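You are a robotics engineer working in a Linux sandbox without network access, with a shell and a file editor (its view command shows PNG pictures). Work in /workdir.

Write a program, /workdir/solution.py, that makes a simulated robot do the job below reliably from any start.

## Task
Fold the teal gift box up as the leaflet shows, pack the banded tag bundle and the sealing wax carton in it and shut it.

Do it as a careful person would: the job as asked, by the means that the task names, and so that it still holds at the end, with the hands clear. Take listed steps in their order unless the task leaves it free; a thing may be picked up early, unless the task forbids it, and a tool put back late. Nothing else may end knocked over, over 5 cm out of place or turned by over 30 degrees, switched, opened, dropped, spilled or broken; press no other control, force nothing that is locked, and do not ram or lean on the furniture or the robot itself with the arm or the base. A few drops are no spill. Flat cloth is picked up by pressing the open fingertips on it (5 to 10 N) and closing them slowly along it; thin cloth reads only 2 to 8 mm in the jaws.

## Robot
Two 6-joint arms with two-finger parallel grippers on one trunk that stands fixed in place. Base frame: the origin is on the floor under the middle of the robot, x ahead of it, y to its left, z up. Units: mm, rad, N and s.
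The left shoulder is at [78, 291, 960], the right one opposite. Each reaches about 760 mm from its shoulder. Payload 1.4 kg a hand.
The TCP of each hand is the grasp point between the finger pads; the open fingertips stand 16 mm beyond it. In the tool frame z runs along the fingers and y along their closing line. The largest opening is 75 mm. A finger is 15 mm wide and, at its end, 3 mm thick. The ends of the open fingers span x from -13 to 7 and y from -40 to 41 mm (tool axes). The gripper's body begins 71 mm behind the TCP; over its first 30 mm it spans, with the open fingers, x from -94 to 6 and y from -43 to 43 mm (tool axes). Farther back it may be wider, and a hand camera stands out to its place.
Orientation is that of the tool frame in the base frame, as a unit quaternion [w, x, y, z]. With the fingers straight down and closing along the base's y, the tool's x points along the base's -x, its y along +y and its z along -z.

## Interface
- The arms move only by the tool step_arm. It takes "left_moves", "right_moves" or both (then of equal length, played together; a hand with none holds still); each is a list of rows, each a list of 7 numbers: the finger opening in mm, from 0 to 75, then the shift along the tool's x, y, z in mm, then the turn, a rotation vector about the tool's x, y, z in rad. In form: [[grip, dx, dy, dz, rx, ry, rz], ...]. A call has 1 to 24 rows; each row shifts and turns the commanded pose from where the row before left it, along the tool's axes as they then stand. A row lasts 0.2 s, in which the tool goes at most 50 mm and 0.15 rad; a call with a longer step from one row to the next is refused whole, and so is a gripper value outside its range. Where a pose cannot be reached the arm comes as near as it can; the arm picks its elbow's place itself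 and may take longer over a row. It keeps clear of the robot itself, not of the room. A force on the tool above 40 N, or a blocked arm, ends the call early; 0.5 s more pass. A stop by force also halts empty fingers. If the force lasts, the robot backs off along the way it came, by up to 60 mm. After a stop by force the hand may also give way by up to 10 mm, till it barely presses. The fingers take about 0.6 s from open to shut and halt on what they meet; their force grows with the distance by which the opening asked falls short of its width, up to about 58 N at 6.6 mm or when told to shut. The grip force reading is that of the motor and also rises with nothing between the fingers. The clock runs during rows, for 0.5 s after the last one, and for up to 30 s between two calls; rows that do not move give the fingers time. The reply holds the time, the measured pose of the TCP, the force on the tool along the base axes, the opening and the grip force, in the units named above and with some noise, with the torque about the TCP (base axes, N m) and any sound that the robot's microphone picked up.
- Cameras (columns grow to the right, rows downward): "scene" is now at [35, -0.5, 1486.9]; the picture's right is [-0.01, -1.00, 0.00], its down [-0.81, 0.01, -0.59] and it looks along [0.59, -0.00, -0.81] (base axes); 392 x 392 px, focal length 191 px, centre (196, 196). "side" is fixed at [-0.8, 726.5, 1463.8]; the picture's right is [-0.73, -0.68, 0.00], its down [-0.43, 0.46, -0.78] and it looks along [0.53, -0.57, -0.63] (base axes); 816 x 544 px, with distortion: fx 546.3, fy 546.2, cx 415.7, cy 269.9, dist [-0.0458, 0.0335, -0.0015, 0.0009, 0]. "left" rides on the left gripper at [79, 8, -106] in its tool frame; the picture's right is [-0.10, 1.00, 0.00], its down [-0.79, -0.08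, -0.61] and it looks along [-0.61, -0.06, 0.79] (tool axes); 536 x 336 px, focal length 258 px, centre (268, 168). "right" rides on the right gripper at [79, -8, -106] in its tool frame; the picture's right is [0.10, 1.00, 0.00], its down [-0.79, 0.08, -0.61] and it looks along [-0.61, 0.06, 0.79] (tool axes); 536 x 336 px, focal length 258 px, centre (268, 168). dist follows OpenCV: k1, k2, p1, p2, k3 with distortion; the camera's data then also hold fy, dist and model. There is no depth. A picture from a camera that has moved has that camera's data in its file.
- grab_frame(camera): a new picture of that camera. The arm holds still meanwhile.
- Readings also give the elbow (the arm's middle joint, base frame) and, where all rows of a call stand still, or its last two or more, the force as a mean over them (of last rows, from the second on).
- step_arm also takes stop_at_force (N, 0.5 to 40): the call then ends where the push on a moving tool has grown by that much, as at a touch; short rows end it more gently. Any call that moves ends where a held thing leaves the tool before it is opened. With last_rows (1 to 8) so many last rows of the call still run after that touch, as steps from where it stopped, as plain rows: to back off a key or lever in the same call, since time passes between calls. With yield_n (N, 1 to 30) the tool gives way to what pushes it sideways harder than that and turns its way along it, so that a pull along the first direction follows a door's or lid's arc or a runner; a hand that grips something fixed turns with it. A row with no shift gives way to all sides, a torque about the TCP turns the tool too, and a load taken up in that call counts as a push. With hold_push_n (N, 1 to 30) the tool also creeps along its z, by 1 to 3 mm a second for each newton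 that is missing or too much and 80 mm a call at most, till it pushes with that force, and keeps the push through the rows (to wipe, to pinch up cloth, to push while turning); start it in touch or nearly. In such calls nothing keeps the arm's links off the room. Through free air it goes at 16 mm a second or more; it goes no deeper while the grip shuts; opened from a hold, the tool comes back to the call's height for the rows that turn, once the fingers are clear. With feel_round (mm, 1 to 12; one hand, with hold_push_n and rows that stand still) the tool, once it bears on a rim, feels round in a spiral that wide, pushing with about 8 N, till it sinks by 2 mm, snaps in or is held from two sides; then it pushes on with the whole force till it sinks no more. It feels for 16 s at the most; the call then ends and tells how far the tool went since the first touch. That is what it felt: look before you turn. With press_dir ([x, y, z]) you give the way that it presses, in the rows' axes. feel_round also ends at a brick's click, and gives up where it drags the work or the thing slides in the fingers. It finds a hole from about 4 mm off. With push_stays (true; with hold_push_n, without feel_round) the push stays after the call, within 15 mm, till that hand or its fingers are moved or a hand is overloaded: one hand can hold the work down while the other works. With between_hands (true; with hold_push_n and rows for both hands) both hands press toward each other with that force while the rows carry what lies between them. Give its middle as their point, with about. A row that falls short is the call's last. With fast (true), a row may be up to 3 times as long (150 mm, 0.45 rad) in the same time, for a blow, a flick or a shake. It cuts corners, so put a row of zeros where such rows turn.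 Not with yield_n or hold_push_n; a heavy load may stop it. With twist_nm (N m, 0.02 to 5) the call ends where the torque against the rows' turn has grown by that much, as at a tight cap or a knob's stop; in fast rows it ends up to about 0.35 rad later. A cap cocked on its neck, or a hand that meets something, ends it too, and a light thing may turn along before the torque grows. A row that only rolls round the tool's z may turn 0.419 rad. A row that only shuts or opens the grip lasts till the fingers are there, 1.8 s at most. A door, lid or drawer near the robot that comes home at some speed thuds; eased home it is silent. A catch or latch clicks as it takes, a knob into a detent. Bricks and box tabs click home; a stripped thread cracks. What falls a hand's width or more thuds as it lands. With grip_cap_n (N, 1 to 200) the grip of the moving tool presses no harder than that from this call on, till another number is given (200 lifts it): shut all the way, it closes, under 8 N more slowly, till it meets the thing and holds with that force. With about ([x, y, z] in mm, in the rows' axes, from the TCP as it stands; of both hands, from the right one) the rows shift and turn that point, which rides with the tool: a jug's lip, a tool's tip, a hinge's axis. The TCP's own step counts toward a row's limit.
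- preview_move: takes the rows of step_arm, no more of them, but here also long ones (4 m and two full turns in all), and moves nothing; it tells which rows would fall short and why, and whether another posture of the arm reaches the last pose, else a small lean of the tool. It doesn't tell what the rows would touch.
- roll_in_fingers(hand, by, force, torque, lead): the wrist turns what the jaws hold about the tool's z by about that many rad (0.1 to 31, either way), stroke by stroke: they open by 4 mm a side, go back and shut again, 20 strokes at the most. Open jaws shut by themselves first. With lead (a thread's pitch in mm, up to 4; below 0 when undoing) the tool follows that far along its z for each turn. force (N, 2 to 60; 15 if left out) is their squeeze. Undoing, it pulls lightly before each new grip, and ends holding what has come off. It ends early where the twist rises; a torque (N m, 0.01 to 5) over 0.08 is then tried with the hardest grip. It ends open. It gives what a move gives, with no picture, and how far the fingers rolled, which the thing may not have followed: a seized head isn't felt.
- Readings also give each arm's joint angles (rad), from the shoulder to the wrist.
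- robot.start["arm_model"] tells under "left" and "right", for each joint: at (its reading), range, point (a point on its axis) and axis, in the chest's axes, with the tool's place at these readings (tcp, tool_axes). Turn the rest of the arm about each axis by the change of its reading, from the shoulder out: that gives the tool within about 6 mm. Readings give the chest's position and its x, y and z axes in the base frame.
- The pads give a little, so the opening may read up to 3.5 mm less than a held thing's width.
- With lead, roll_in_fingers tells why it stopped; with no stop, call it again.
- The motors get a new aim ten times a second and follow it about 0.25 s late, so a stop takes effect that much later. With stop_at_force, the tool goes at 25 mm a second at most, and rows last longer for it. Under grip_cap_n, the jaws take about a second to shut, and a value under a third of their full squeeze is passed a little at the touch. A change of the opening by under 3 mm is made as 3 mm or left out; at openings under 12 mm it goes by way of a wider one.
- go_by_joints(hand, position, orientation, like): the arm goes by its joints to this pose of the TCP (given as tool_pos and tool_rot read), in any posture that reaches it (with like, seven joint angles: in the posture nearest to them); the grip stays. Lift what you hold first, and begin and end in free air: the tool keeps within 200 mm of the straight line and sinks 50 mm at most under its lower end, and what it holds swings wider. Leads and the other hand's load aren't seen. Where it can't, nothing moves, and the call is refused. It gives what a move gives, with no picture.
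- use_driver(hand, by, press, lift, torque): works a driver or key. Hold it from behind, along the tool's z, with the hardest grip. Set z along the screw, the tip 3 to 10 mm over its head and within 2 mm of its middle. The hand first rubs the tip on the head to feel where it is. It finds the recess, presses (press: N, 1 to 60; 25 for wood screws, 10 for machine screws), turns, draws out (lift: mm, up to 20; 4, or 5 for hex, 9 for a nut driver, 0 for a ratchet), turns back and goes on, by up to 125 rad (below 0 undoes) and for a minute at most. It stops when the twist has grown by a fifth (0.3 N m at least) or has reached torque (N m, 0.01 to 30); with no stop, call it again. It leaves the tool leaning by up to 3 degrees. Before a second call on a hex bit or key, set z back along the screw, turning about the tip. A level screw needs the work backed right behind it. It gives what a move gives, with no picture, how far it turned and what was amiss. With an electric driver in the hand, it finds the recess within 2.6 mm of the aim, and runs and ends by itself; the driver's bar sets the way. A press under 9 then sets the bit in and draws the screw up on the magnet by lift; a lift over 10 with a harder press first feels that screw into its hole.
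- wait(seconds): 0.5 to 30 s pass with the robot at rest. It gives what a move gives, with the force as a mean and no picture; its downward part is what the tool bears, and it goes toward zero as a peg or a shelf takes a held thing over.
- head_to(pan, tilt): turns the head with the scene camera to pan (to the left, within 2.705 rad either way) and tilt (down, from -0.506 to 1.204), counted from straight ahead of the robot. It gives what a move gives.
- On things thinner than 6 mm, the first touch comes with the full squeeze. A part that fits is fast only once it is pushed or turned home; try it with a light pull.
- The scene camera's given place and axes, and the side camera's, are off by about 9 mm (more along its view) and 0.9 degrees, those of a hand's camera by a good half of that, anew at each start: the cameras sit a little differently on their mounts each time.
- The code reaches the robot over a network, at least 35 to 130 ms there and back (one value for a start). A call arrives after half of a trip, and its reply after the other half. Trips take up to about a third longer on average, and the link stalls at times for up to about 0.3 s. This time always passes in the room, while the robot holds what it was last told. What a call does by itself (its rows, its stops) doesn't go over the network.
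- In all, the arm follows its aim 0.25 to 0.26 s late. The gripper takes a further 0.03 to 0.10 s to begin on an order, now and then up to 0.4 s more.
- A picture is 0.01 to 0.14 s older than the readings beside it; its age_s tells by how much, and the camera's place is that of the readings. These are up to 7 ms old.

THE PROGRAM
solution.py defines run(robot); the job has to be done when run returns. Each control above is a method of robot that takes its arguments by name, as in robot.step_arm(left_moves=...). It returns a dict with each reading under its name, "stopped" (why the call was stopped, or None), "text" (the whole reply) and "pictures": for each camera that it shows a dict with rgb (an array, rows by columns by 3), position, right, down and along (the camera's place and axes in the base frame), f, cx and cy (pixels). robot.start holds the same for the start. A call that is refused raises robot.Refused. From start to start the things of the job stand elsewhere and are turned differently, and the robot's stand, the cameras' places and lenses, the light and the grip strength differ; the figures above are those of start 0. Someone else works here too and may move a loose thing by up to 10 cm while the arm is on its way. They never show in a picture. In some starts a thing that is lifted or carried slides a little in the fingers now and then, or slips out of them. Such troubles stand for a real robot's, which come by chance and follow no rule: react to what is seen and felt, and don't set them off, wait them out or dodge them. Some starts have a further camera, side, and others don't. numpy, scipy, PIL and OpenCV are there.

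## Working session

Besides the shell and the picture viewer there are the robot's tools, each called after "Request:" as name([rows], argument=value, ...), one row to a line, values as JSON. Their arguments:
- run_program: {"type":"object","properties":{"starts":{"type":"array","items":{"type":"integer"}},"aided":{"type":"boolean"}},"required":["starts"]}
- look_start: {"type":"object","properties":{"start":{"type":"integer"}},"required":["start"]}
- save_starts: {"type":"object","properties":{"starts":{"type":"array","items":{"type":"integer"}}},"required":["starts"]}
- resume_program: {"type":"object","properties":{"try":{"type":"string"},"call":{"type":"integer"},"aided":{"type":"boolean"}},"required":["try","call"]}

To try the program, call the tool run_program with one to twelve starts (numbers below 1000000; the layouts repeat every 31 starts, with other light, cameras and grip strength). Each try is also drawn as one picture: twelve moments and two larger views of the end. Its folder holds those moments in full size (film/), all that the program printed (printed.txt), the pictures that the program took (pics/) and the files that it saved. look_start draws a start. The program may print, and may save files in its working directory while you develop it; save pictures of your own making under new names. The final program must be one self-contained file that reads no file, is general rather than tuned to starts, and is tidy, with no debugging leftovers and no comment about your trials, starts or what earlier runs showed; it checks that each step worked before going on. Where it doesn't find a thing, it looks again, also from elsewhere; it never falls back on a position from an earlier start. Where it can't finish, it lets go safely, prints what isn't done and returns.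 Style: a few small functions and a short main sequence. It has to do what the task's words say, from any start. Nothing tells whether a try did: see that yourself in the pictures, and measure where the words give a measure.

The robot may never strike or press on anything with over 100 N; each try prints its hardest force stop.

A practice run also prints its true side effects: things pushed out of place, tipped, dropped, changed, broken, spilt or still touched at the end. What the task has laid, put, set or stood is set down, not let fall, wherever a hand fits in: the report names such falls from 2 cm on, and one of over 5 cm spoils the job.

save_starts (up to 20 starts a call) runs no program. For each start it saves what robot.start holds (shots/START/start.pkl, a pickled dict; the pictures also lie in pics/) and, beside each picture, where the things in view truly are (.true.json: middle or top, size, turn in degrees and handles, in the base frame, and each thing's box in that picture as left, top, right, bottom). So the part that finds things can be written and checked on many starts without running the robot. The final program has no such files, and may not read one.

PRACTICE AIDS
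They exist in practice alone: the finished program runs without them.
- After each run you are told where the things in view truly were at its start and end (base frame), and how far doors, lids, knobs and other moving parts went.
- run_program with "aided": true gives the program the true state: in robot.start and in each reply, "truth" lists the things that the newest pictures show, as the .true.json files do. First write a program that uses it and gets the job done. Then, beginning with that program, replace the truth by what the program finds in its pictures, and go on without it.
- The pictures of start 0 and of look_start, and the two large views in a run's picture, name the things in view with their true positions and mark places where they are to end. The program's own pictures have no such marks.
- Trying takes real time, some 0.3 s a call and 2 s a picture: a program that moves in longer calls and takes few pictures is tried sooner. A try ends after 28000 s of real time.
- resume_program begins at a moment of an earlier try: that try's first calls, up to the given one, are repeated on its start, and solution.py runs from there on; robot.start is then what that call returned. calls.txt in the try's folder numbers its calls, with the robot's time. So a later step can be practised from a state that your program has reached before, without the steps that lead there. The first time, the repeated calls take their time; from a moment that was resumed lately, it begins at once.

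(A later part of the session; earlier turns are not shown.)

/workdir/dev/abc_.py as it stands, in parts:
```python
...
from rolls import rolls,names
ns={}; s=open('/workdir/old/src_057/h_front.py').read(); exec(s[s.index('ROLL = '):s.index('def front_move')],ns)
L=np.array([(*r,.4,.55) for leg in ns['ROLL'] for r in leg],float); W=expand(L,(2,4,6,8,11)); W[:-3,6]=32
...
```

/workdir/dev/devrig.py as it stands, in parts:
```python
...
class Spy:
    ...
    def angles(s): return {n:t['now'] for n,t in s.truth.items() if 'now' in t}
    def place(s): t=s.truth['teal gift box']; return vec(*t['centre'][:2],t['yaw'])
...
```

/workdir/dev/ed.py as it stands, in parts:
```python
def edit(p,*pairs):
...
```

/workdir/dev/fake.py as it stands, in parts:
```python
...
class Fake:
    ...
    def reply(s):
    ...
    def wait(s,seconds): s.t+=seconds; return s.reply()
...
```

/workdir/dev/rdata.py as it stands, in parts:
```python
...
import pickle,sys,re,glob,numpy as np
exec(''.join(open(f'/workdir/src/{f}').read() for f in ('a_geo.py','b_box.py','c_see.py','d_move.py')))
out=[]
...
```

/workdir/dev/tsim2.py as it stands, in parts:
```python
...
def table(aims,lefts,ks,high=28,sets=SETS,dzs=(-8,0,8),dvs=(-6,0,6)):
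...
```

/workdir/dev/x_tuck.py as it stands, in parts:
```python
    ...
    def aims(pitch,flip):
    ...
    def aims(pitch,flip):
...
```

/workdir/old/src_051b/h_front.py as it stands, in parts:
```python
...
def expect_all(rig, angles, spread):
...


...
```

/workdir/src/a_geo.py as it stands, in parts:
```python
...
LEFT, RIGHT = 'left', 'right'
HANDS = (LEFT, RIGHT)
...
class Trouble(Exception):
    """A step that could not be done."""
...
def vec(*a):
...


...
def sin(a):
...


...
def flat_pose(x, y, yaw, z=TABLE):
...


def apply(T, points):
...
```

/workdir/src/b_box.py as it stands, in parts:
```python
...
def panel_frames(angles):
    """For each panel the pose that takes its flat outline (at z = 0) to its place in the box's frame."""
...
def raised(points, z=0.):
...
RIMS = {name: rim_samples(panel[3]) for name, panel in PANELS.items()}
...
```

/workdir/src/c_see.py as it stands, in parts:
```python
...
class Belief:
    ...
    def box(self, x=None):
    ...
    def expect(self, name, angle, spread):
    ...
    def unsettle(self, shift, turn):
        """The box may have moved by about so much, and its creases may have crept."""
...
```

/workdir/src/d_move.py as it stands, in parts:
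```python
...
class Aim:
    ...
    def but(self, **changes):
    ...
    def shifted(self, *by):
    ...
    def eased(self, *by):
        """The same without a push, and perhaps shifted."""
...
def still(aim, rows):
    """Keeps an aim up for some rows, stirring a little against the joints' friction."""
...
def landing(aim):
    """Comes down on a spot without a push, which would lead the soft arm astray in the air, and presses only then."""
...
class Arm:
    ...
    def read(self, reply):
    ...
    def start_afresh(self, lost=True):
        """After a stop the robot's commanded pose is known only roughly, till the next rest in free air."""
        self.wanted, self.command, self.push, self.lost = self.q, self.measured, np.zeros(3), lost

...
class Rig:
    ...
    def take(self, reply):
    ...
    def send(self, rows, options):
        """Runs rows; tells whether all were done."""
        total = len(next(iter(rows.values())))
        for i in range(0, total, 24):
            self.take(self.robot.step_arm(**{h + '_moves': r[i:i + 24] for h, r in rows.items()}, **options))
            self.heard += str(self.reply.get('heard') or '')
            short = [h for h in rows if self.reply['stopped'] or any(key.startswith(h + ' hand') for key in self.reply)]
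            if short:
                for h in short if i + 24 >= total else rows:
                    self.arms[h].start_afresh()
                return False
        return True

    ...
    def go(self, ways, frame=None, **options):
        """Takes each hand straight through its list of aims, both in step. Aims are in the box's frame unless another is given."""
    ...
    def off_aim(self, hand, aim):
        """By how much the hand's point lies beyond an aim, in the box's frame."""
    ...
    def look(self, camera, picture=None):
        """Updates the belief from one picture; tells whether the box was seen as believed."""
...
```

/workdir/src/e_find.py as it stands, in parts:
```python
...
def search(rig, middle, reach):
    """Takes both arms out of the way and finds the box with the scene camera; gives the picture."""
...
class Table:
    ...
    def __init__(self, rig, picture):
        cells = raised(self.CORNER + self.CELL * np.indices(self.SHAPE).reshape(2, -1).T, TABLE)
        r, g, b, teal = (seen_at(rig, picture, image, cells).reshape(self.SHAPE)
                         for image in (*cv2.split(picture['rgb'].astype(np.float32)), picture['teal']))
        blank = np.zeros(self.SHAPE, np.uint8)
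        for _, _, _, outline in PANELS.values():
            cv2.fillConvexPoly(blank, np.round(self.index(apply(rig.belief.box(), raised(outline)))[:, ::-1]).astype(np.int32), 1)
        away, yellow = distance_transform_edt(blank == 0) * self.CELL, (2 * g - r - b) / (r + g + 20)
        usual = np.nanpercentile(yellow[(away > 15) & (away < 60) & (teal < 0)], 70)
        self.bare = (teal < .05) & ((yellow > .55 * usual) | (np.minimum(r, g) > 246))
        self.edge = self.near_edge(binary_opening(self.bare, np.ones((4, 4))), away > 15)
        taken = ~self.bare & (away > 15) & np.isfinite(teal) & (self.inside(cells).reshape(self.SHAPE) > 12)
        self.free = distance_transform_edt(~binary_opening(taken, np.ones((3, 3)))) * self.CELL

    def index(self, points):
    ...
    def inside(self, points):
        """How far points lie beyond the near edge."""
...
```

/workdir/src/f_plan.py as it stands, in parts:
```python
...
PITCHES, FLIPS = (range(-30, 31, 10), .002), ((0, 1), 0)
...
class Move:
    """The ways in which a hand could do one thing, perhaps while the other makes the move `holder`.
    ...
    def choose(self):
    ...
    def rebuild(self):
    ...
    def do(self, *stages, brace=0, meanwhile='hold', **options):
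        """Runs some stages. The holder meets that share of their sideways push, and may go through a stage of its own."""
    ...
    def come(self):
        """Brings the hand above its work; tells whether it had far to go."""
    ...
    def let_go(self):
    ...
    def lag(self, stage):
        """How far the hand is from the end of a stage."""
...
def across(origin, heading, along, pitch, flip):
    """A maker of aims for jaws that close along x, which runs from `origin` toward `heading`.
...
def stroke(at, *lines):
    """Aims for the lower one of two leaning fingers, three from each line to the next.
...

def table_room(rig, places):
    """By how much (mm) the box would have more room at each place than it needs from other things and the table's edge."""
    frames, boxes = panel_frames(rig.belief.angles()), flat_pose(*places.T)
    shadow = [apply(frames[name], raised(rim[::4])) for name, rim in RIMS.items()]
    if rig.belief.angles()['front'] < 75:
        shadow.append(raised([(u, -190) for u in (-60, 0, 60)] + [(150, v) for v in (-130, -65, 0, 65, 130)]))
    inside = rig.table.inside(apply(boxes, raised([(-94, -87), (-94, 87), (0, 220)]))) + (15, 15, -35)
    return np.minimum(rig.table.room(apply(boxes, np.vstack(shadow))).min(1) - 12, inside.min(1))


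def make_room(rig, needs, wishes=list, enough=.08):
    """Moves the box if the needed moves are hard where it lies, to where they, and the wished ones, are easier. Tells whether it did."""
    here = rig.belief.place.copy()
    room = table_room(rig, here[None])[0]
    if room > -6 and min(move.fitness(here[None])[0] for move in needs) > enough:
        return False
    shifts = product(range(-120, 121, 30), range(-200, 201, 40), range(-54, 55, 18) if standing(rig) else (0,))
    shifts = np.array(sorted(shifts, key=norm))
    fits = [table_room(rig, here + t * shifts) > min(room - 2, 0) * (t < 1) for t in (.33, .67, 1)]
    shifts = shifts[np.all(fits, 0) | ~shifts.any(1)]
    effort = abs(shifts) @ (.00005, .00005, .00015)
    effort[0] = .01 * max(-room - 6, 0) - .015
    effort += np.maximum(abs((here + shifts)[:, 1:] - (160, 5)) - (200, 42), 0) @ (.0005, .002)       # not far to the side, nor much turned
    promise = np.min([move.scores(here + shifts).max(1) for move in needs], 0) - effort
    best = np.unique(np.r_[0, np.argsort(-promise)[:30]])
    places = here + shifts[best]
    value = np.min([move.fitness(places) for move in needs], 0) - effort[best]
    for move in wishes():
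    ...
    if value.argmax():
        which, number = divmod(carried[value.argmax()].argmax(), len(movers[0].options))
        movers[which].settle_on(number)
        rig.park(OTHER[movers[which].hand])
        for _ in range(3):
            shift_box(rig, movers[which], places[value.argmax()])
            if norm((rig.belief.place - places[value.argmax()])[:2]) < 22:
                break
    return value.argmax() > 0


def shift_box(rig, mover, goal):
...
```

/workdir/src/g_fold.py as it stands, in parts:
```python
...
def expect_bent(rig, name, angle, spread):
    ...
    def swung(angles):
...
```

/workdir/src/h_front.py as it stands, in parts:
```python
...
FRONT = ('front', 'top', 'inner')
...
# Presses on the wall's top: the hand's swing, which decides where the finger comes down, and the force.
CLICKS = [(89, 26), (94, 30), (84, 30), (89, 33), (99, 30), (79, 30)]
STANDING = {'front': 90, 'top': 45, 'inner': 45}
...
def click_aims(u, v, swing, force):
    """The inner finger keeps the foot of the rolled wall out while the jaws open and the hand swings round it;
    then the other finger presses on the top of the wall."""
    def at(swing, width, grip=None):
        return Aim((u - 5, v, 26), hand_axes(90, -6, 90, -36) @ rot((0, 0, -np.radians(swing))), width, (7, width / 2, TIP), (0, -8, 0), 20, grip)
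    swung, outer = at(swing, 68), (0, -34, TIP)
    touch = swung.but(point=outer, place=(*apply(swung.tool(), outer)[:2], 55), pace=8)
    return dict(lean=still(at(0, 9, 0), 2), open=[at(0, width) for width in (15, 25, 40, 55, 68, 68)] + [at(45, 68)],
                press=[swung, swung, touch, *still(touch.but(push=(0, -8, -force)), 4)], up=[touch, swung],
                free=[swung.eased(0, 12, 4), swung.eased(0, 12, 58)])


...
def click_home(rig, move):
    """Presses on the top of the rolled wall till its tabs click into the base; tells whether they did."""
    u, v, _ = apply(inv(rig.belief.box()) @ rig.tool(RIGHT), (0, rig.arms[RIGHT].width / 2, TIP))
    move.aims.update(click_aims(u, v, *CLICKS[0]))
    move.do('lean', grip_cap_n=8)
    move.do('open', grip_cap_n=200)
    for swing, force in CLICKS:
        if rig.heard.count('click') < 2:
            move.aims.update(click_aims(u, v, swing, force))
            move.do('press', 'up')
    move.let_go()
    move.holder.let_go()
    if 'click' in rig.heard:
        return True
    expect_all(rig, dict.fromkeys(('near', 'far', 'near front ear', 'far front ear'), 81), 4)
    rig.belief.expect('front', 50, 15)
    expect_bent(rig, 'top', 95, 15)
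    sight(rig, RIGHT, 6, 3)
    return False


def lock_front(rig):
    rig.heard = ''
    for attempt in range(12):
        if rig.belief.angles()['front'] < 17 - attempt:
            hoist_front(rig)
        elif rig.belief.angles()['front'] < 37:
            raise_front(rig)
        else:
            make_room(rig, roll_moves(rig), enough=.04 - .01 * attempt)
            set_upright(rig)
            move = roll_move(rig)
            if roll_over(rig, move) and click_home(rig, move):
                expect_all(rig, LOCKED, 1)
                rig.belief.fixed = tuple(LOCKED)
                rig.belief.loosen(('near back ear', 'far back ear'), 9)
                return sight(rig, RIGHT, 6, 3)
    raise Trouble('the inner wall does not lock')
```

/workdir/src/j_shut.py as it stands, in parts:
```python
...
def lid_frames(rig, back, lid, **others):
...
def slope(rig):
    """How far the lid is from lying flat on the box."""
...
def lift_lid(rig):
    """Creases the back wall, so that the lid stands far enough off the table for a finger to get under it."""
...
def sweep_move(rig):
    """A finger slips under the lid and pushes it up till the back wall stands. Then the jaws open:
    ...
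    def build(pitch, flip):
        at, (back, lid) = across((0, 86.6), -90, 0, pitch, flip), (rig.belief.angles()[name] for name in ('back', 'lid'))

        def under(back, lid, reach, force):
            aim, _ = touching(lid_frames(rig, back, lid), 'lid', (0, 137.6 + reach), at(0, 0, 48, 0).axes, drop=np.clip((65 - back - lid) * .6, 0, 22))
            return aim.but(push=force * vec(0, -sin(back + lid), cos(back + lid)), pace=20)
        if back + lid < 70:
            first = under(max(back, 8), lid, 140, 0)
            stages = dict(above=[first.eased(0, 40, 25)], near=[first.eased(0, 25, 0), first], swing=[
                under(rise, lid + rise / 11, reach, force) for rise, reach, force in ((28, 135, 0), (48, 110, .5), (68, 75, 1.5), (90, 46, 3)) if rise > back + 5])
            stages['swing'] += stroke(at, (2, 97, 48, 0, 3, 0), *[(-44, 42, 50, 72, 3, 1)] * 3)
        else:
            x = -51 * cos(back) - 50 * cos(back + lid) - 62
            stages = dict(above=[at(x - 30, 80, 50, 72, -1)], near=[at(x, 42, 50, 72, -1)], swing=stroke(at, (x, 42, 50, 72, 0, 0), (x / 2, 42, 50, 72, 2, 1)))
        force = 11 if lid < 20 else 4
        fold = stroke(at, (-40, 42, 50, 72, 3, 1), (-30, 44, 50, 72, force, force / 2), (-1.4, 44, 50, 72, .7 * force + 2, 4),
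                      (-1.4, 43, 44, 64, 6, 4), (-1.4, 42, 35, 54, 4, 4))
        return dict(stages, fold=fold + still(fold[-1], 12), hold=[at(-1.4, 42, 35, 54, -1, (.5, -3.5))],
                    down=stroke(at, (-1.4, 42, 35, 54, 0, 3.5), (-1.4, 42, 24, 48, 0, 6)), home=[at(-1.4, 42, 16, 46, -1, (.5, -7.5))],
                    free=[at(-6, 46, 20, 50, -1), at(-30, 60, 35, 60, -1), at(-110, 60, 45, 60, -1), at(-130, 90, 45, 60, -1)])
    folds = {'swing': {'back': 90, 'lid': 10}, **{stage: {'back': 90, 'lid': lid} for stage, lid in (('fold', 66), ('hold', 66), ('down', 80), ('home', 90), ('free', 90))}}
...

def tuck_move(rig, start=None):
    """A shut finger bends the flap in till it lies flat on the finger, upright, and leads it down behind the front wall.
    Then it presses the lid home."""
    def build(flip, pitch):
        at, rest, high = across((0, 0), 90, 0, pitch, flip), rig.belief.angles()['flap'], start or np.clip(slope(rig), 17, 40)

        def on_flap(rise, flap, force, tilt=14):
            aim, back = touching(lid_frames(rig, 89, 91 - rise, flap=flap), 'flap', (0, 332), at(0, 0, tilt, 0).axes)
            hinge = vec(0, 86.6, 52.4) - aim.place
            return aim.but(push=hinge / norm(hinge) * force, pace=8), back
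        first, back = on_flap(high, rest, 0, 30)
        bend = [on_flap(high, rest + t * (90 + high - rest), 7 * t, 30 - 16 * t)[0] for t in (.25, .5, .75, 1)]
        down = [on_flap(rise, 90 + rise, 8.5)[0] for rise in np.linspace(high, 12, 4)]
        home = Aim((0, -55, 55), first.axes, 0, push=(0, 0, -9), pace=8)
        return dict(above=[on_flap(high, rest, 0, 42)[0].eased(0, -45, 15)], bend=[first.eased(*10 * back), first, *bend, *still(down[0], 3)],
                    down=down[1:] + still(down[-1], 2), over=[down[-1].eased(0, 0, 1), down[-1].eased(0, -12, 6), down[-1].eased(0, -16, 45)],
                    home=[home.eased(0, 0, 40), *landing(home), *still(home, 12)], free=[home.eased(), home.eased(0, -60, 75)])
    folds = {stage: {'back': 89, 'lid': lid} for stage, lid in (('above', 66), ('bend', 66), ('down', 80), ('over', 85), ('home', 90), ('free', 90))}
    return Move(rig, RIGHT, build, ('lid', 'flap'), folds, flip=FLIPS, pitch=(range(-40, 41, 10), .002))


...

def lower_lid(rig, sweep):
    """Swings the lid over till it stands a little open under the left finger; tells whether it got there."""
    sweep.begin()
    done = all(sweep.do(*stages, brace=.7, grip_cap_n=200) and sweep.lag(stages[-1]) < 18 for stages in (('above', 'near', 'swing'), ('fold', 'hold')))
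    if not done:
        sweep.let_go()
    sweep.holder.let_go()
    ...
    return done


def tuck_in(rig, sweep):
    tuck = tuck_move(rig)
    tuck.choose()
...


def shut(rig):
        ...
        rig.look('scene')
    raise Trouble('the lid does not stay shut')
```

```bash
cd /workdir; cat dev/ed.py; cat > /tmp/e1.py <<'E'
exec(open('/workdir/dev/ed.py').read())
edit('d_move.py',
("""            short = [h for h in rows if self.reply['stopped'] or any(key.startswith(h + ' hand') for key in self.reply)]
            if short:
                for h in short if i + 24 >= total else rows:
                    self.arms[h].start_afresh()
                return False
""","""            short = [h for h in rows if any(key.startswith(h + ' hand') for key in self.reply)]
            if short or self.reply['stopped']:
                for h in HANDS if self.reply['stopped'] else short if i + 24 >= total else rows:
                    self.arms[h].start_afresh()
                return False
"""),
('''"""After a stop the robot's commanded pose is known only roughly, till the next rest in free air."""''',
 '''"""After a stop, which slackens both arms, the commanded pose is known only roughly till the next rest in free air."""'''))
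edit('e_find.py',
("""        self.free = distance_transform_edt(~binary_opening(taken, np.ones((3, 3)))) * self.CELL
""","""        taken = binary_opening(taken, np.ones((3, 3)))
        self.free = (distance_transform_edt(~taken) - distance_transform_edt(taken)) * self.CELL
"""))
edit('f_plan.py',
(("    frames, boxes = panel_frames(rig.belief.angles()), flat_pose(*places.T)\n","    inside = rig.table.inside(apply(boxes"),
"""    angles, boxes = rig.belief.angles(), flat_pose(*places.T)
    shadow = [apply(frame, raised(RIMS[name][::4])) for name, frame in panel_frames(angles).items()]
    if angles['front'] < 75:            # for the hands that raise the front wall and fold the ears
        shadow.append(raised([(u, -190 if angles['front'] < 37 else -150) for u in (-60, 0, 60)]))
    if min(angles['far front ear'], angles['far back ear']) < 60:
        shadow.append(raised([(150, v) for v in range(-130, 131, 65)]))
"""),
("""def make_room(rig, needs, wishes=list, enough=.08):
    \"\"\"Moves the box if the needed moves are hard where it lies, to where they, and the wished ones, are easier. Tells whether it did.\"\"\"
""","""def make_room(rig, needs, wishes=list, enough=.08, again=True):
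    \"\"\"Moves the box if the needed moves are hard where it lies, to where they, and the wished ones, are easier. Tells whether it did.\"\"\"
"""),
("""    fits = [table_room(rig, here + t * shifts) > min(room - 2, 0) * (t < 1) for t in (.33, .67, 1)]
""","""    fits = [table_room(rig, here + t * shifts, 12 + 12 * (t < 1)) > min(room - 14, 0) * (t < 1) for t in (.2, .4, .6, .8, 1)]
"""),
("def table_room(rig, places):","def table_room(rig, places, margin=12):"),
(".min(1) - 12, inside.min(1))",".min(1) - margin, inside.min(1))"),
("""                break
    return value.argmax() > 0
""","""                break
        if again:
            make_room(rig, needs, wishes, min(enough, -.02), False)
    return value.argmax() > 0
"""))
edit('h_front.py',
("CLICKS = [(89, 26), (94, 30), (84, 30), (89, 33), (99, 30), (79, 30)]","CLICKS = [(89, 26), (87, 31), (83, 31), (90, 31)]"),
("up=[touch, swung],","up=[touch, *still(swung.shifted(0, 0, 8), 2)],"),
(("    move.do('lean', grip_cap_n=8)\n","def lock_front"),
"""    if move.do('lean', grip_cap_n=8) and move.do('open', grip_cap_n=200):
        for swing, force in CLICKS:
            if rig.heard.count('click') < 2 and move.lag('open') < 35:
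                move.aims.update(click_aims(u, v, swing, force))
                move.do('press', 'up') or move.do('up', brace=.01)
    move.let_go()
    move.holder.let_go()
    if 'click' in rig.heard:
        return True
    expect_all(rig, dict.fromkeys(('near', 'far', 'near front ear', 'far front ear'), 81), 4)
    rig.belief.expect('front', 47, 8)
    expect_bent(rig, 'top', 100, 15)
    search(rig, rig.belief.place.copy(), (70, 70, 18))
    return False


"""))
edit('j_shut.py',
(("        force = 11 if lid < 20 else 4\n","                    free=[at(-6, 46"),
"""        force, bear = 11 if lid < 20 else 4, np.interp(lid, (33, 52), (3.5, 1.5))
        fold = stroke(at, (-40, 42, 50, 72, 3, 1), (-30, 44, 50, 72, force, force / 2), (-1.4, 44, 50, 72, .7 * force + 2, bear + .5),
                      (-1.4, 43, 44, 64, 6, bear + .5), (-1.4, 42, 35, 54, 4, bear + .5))
        return dict(stages, fold=fold + still(fold[-1], 12), hold=[at(-1.4, 42, 35, 54, -1, (.5, -bear))],
                    down=stroke(at, (-1.4, 42, 35, 54, 0, bear), (-1.4, 42, 24, 48, 0, bear + 2.5)), home=[at(42.8, 54.7, 16, 46, 1, (.5, -20))],
"""),
(("def tuck_move(rig, start=None):","def lower_lid"),
'''def tuck_move(rig, below=11, start=None):
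    """The flank of a shut finger, its tip `below` the flap's edge, bends the flap in till it hangs upright and leads it to the inside of the
    front wall. The other hand presses the lid down, so that the edge slides off into the box. Then the finger presses the lid home."""
    def build(flip, pitch):
        at, rest, high = across((0, 0), 90, 0, pitch, flip), rig.belief.angles()['flap'], start or np.clip(slope(rig), 18, 40)

        def on_edge(rise, flap, force, tilt=24, floor=61):
            _, v, z = apply(lid_frames(rig, 89, 91 - rise, flap=flap)['flap'], (0, 343, 0))
            hinge = vec(86.6 - v, 52.4 - z)
            return at(v - 4.4 + below * sin(tilt - 10), max(z - below, floor), tilt, 0, push=hinge / norm(hinge) * force, pace=8)
        first, home = on_edge(high, rest, 0, 8), at(-55, 55, 30, 0, push=(0, -9), pace=8)
        bend = [on_edge(high, rest + t * (90 + high - rest), 1.2 + 4.8 * t, 8 + 16 * t) for t in (.25, .5, .75, 1)]
        *down, low = [on_edge(rise, 90 + rise, 6, floor=36) for rise in np.linspace(high, 14, 4)[1:]]
        return dict(above=[on_edge(high, rest, 0, 42).eased(0, -37, 23 + below)], bend=[first.eased(0, -16, 0), first, *bend, *still(bend[-1], 3)],
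                    down=down + still(low, 2),
                    over=[*still(low, 6), low.but(push=low.push / 2).shifted(0, 0, 6), low.eased(0, -6, 17).but(pace=8), low.eased(0, -16, 52)],
                    home=[home.eased(0, 0, 40), *landing(home), *still(home, 8)], free=[home.eased(), home.eased(0, -60, 75)])
    folds = {stage: {'back': 89, 'lid': lid} for stage, lid in (('above', 66), ('bend', 66), ('down', 80), ('over', 85), ('home', 90), ('free', 90))}
    return Move(rig, RIGHT, build, ('lid', 'flap', *FRONT), folds, flip=FLIPS, pitch=(range(-40, 41, 10), .002))


def lid_moves(rig):
    return [sweep_move(rig), tuck_move(rig, start=27)]


'''),
(("def tuck_in(rig, sweep):","    raise Trouble('the lid does not stay shut')"),
'''def tuck_in(rig, sweep, below):
    """Has the left hand hold the lid at the right slope, then tucks the flap in; tells whether the finger kept it."""
    tuck = tuck_move(rig, below)
    tuck.choose()
    tuck.come()
    for _ in range(4):
        tuck.rebuild()
        tuck.do('above')
        rig.belief.unsettle(4, 2)
        if not (rig.look(RIGHT) or rig.look('scene')) or 22 < slope(rig) < 35:
            break
        change = np.clip(slope(rig) - 28, -8, 8)
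        for stage in ('hold', 'down'):
            sweep.aims[stage] = [aim.shifted(0, 0, -change) for aim in sweep.aims[stage]]
        sweep.do('hold', 'hold', 'hold')
        rig.belief.expect('lid', rig.belief.angles()['lid'] + change / 2, 6)
    tuck.rebuild()
    tuck.holder, sweep.landed = sweep, rig.off_aim(LEFT, sweep.aims['hold'][-1])
    kept = all(tuck.do(*stages, brace=.6, meanwhile=meanwhile) and tuck.lag(stages[-1]) < 28
               for stages, meanwhile in ((('above', 'bend'), 'hold'), (('down',), 'down')))
    if kept:
        tuck.do('over', 'home', brace=.6, meanwhile='home')
        tuck.let_go()
    else:
        rig.go({RIGHT: [tuck.aims['bend'][-1].eased(0, -10, 70)]})
    sweep.let_go()
    return kept


def shut(rig):
    for below in (11, 15, 8, 18, 11):
        lift_lid(rig)
        make_room(rig, lid_moves(rig), enough=.02)
        sweep = sweep_move(rig)
        if lower_lid(rig, sweep):
            kept = tuck_in(rig, sweep, below)
            rig.take(rig.robot.wait(seconds=2))
            expect_all(rig, {'near wing': 92, 'far wing': 92, 'flap': 90 if kept else 62}, 4 if kept else 8)
            expect_all(rig, {'back': 85, 'lid': 82} if kept else {'back': 51, 'lid': 43}, 11)
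        search(rig, rig.belief.place.copy(), (42, 42, 12))
        if slope(rig) < 8:
            return
        rig.belief.expect('flap', 58, 12)
        rig.look('scene')
'''))
E
python3 /tmp/e1.py; grep -n "landed" src/*.py
```

```text
def edit(p,*pairs):
    p='/workdir/src/'+p; s=open(p).read()
    for a,b in pairs:
        if isinstance(a,tuple):
            i=s.index(a[0]); j=s.index(a[1],i) if a[1] else len(s); s=s[:i]+b+s[j:]
        else:
            assert s.count(a)==1,(a,s.count(a)); s=s.replace(a,b)
    open(p,'w').write(s)
src/f_plan.py:133:                holder.landed = self.rig.off_aim(holder.hand, holder.aims['hold'][-1])
src/j_shut.py:141:    tuck.holder, sweep.landed = sweep, rig.off_aim(LEFT, sweep.aims['hold'][-1])
```

```bash
cd /workdir; ls; wc -l src/*.py; cat dev/b.sh; cat dev/ed.py
```

```text
__pycache__
dev
old
pics
runs
shots
solution.py
src
start0
v
   198 src/a_geo.py
    89 src/b_box.py
   336 src/c_see.py
   287 src/d_move.py
   100 src/e_find.py
   290 src/f_plan.py
   224 src/g_fold.py
   193 src/h_front.py
   194 src/i_pack.py
   168 src/j_shut.py
    84 src/k_main.py
  2163 total
#!/bin/bash
cd /workdir; cat src/[a-y]_*.py dev/devrig.py "$@" > solution.py; python3 -m py_compile solution.py && echo built
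def edit(p,*pairs):
    p='/workdir/src/'+p; s=open(p).read()
    for a,b in pairs:
        if isinstance(a,tuple):
            i=s.index(a[0]); j=s.index(a[1],i) if a[1] else len(s); s=s[:i]+b+s[j:]
        else:
            assert s.count(a)==1,(a,s.count(a)); s=s.replace(a,b)
    open(p,'w').write(s)
```

```bash
cd /workdir; cat src/i_pack.py
```

```text
# ---------------------------------------------------------------- packing

BOARD, THICK = 6, 16


class Item:
    """A thing to pack, known by the white paper on its top. `paper` is that paper's length and width; a band runs down the sides."""

    def __init__(self, name, width, paper, banded):
        self.name, self.width, self.paper, self.banded = name, width, vec(*paper), banded
        self.place = None

    def pattern(self, rim, floor, side):
        """Points just inside the paper's outline, and just outside each of its edges. `side` tells which flank is in view."""
        inner, outers = [], []
        for axis, sign in product((0, 1), (-1, 1)):
            z = floor + (0 if self.banded and (axis, sign) == (1, side) else THICK)
            for points, beyond in ((inner, -rim), (outers, rim)):
                edge = np.outer(np.linspace(-.8, .8, 7), self.paper / 2)
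                edge[:, axis] = sign * (self.paper[axis] / 2 + beyond)
                points.append(raised(edge, z))
        return np.vstack(inner + [raised([(0, 0)] * 4, floor + THICK)]), outers

    def locate(self, rig, picture, middle, reach, floor=BOARD):
        """The best place near `middle` in a picture, with its contrast."""
        r, _, b = cv2.split(cv2.GaussianBlur(picture['rgb'].astype(np.float32), (0, 0), .6))
        pale = np.where(np.isnan(picture['teal']), .75, np.where(picture['teal'] > .08, .55, np.clip(b / (r + 3), .5, 1)))
        eye = rig.belief.camera(picture)[:3, 3]
        for rim, steps in ((6, (4, 4, 10)), (5 if picture['name'] == 'scene' else 2.5, (1, 1, 2))):
            towards = apply(inv(flat_pose(*middle)), eye)
            side = np.sign(towards[1]) * (rim < 5 and abs(towards[1]) > 24)
            contrast, middle = best_place(rig, picture, pale, *self.pattern(rim, floor, side), *around(middle, reach, steps))
            reach = (7, 7, 12)
        return contrast, middle


def find_items(rig, items, packed):
    """Looks for the items in a scene picture, trying the palest spots but those in the box where something is packed."""
    for pan, tilt in ((None, None), (-.3, .9), (0, 1.)):
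        rig.park(*HANDS)
        if pan is not None:
            rig.take(rig.robot.head_to(pan=pan, tilt=tilt))
        picture = rig.picture('scene')
        if spot_items(rig, picture, items, packed):
            return
    raise Trouble(' or '.join(f'the {item.name}' for item in items) + ' cannot be found')


def spot_items(rig, picture, items, packed):
    cells = np.stack(np.meshgrid(np.arange(220, 880, 4), np.arange(-480, 250, 4), TABLE + BOARD + THICK), -1)[:, :, 0]
    r, _, b = (seen_at(rig, picture, image, cells, 0) for image in cv2.split(picture['rgb'].astype(np.float32)))
    pale = np.where(seen_at(rig, picture, picture['teal'], cells) < .08, np.clip(b / (r + 3), .5, 1), .6)
    blobs = gaussian_filter(pale, 3) - gaussian_filter(pale, 8)
    peaks = (blobs == maximum_filter(blobs, 9)) & (blobs > .015) & (rig.table.inside(cells) > 0)
    for spot in packed:
        peaks &= norm((cells - apply(rig.belief.box(), spot))[..., :2], axis=-1) > 40
    spots = cells[peaks][np.argsort(-blobs[peaks])[:10]]
    for item in items:
        found = [item.locate(rig, picture, (x, y, 0), (28 if item.paper[0] > 50 else 12,) * 2 + (90,)) for x, y, _ in spots]
        contrast, item.place = max(found, key=lambda one: one[0], default=(0, None))
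        if contrast < .08:
            return False
        spots = spots[norm(spots[:, :2] - item.place[:2], axis=1) > 50]
    return True


SLOTS = [(37, 4, 90), (-37, 4, 90), (0, 38, 0), (0, -30, 0)]     # pairs of places side by side in the box


def grasp(item, flip, skew, tilt, pitch, width):
    """The aim that takes an item across its width, in the frame of the floor under its middle."""
    height = 2 + 7.5 * abs(sin(pitch)) + width / 2 * abs(sin(tilt))
    return Aim((0, 0, height), hand_axes(90 + 180 * flip + skew, tilt, 90 + skew, pitch), width)


def pick_aims(rig, item, **hold):
    aim = grasp(item, width=75 if hold['skew'] else item.width + 24, **hold).seen_from(inv(rig.belief.box()) @ flat_pose(*item.place, TABLE + BOARD))
    shut = aim.but(opening=item.width, grip=0)
    return dict(above=[aim.shifted(0, 0, 66)], down=[aim.shifted(0, 0, 26), *still(aim.but(pace=10), 2)], grip=still(shut, 8),
                lift=[shut.shifted(0, 0, 12).but(pace=8), shut.shifted(0, 0, 76).but(pace=25)], free=[aim, aim, aim.shifted(0, 0, 62)])


def put_aims(item, slot, turn, **hold):
    u, v, heading = SLOTS[slot]
    aim = grasp(item, width=item.width, **{**hold, 'flip': 0, 'skew': 0}).seen_from(flat_pose(u, v, heading + turn, 2 * HALF))
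    held, loose = aim.but(grip=0), aim.but(opening=item.width + 13)
    return dict(above=[held.shifted(0, 0, 76)], down=[held.shifted(0, 0, 14).but(pace=18), *still(held.shifted(0, 0, -3).but(pace=5), 2)],
                free=[loose, loose, loose.shifted(0, 0, 20).but(pace=12), loose.shifted(0, 0, 75)])


def put_move(rig, item, slots, tilts=(0,), pitches=range(-40, 41, 10)):
    return Move(rig, RIGHT, lambda **option: put_aims(item, **option), ('base',), slot=(slots, 0), turn=((0, 180), 0), tilt=(tilts, 0), pitch=(pitches, 0))


def plan_transfer(rig, item, slots):
    """The moves that pick an item up and put it down with one and the same grip, and their lower score."""
    tilts, pitches = (0, -6, 6), range(-40, 41, 10)
    pick = Move(rig, RIGHT, lambda **hold: pick_aims(rig, item, **hold), flip=FLIPS, skew=((0, -15, 15, -28, 28), .002), tilt=(tilts, .004), pitch=(pitches, .0005))
    put = put_move(rig, item, slots, tilts, pitches)
    picks, puts = (move.scores(rig.belief.place[None]).reshape(-1, len(tilts) * len(pitches)) for move in (pick, put))
    both = np.minimum(picks.max(0), puts.max(0)) + .2 * (picks.max(0) + puts.max(0))
    grip = both.argmax()
    for move, scores in ((pick, picks), (put, puts)):
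        move.settle_on(scores[:, grip].argmax() * len(both) + grip)
    return pick, put, picks[:, grip].max(), puts[:, grip].max()


def draw_nearer(rig, item):
    """Hooks a fingertip behind an item that is out of reach and draws it toward the arm, its nearer end first."""
    frame, to_box = flat_pose(*item.place, TABLE + BOARD), inv(rig.belief.box())
    out = np.r_[item.place[:2] - SHOULDER[RIGHT][:2], 0]
    out /= norm(out)
    along, across = out @ frame[:3, :2]
    off = -20 * np.sign(along) * abs(across)
    edge = apply(frame, (off, 0, 9)) + out * min((47 + abs(off)) / (abs(along) + 1e-6), item.width / 2 / (abs(across) + 1e-6))
    heading = np.degrees(np.arctan2(out[1], out[0]))

    def build(lean, roll):
        aim = Aim(edge + out * (8 + (7 + 7 * cos(roll)) * sin(lean) / cos(lean)), hand_axes(heading + 90 + roll, lean, heading), 0, pace=10)
        end = aim.shifted(*-75 * out)
        stages = dict(above=[aim.eased(*(0, 0, 60) - 40 * out)], down=[aim.eased(0, 0, 22), aim], draw=[end],
                      free=[end.eased(0, 0, 25), end.eased(0, 0, 65)])
        return {stage: [one.seen_from(to_box) for one in aims] for stage, aims in stages.items()}
    move = Move(rig, RIGHT, build, lean=(range(20, 61, 5), .0005), roll=((-90, -60, 0, 60, 90), 0))
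    move.choose()
    move.come()
    move.do('above', 'down', 'draw', 'free')


def holds(rig, item):
    return -7 < rig.arms[RIGHT].width - item.width < 6


def pick_up(rig, item, pick):
    """Looks closely at the item and takes it; tells whether it is in the hand."""
    pick.come()
    pick.do('above', grip_cap_n=200)
    contrast, place = item.locate(rig, rig.picture(RIGHT), item.place, (24, 24, 30))
    if contrast < .1:
        return False
    item.place = place
    pick.rebuild()
    pick.do('above', 'down')
    pick.do('grip', grip_cap_n=11)
    if holds(rig, item) and pick.do('lift') and holds(rig, item):
        return True
    rig.go({RIGHT: [pick.aims['grip'][0].but(pace=15)]})
    pick.let_go()
    return False


def put_down(rig, item, put):
    """Carries the item into the box and sets it down; tells whether it is seen lying there."""
    put.rebuild()
    rig.travel(RIGHT, put.aims['above'][0], 78, gently=True)
    if not holds(rig, item):
        return False
    rig.belief.unsettle(3, 1.5)
    if not rig.look(RIGHT):
        rig.belief.unsettle(40, 12)
        rig.look('scene')
    put.do('above', 'down')
    put.let_go()
    sight(rig, RIGHT)
    u, v, heading = SLOTS[put.option['slot']]
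    middle = (*apply(rig.belief.box(), (u, v, 0))[:2], heading + rig.belief.place[2])
    return any(item.locate(rig, rig.picture(camera), middle, (24, 24, 30), 2 * HALF)[0] > .08 for camera in (RIGHT, 'scene'))


def pack(rig, wishes):
    items, packed = [Item('sealing wax carton', 42, (88, 35), False), Item('banded tag bundle', 48, (36, 48), True)], []
    make_room(rig, [put_move(rig, items[0], (slot,), pitches=(-20, 0, 20)) for slot in (0, 1)], wishes, .03)
    for _ in range(10):
        find_items(rig, items, packed)
        item = min(items, key=lambda one: norm(one.place[:2] - SHOULDER[RIGHT][:2]))
        spot = apply(inv(rig.belief.box()), (*item.place[:2], TABLE))
        if abs(spot).max() > 68:
            slots = [max(range(len(SLOTS)), key=lambda slot: norm(SLOTS[slot][:2] - packed[0][:2]))] if packed else range(len(SLOTS))
            pick, put, picking, putting = plan_transfer(rig, item, slots)
            if picking < -.04:
                draw_nearer(rig, item)
                continue
            if putting < 0 and make_room(rig, [put_move(rig, item, slots, (put.option['tilt'],), (put.option['pitch'],))], wishes):
                continue
            if not (pick_up(rig, item, pick) and put_down(rig, item, put)):
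                continue
            spot = vec(*SLOTS[put.option['slot']][:2], 0)
        items.remove(item)
        packed.append(spot)
        if not items:
            return
    raise Trouble(' and '.join(f'the {item.name}' for item in items) + ' could not be put in')
```

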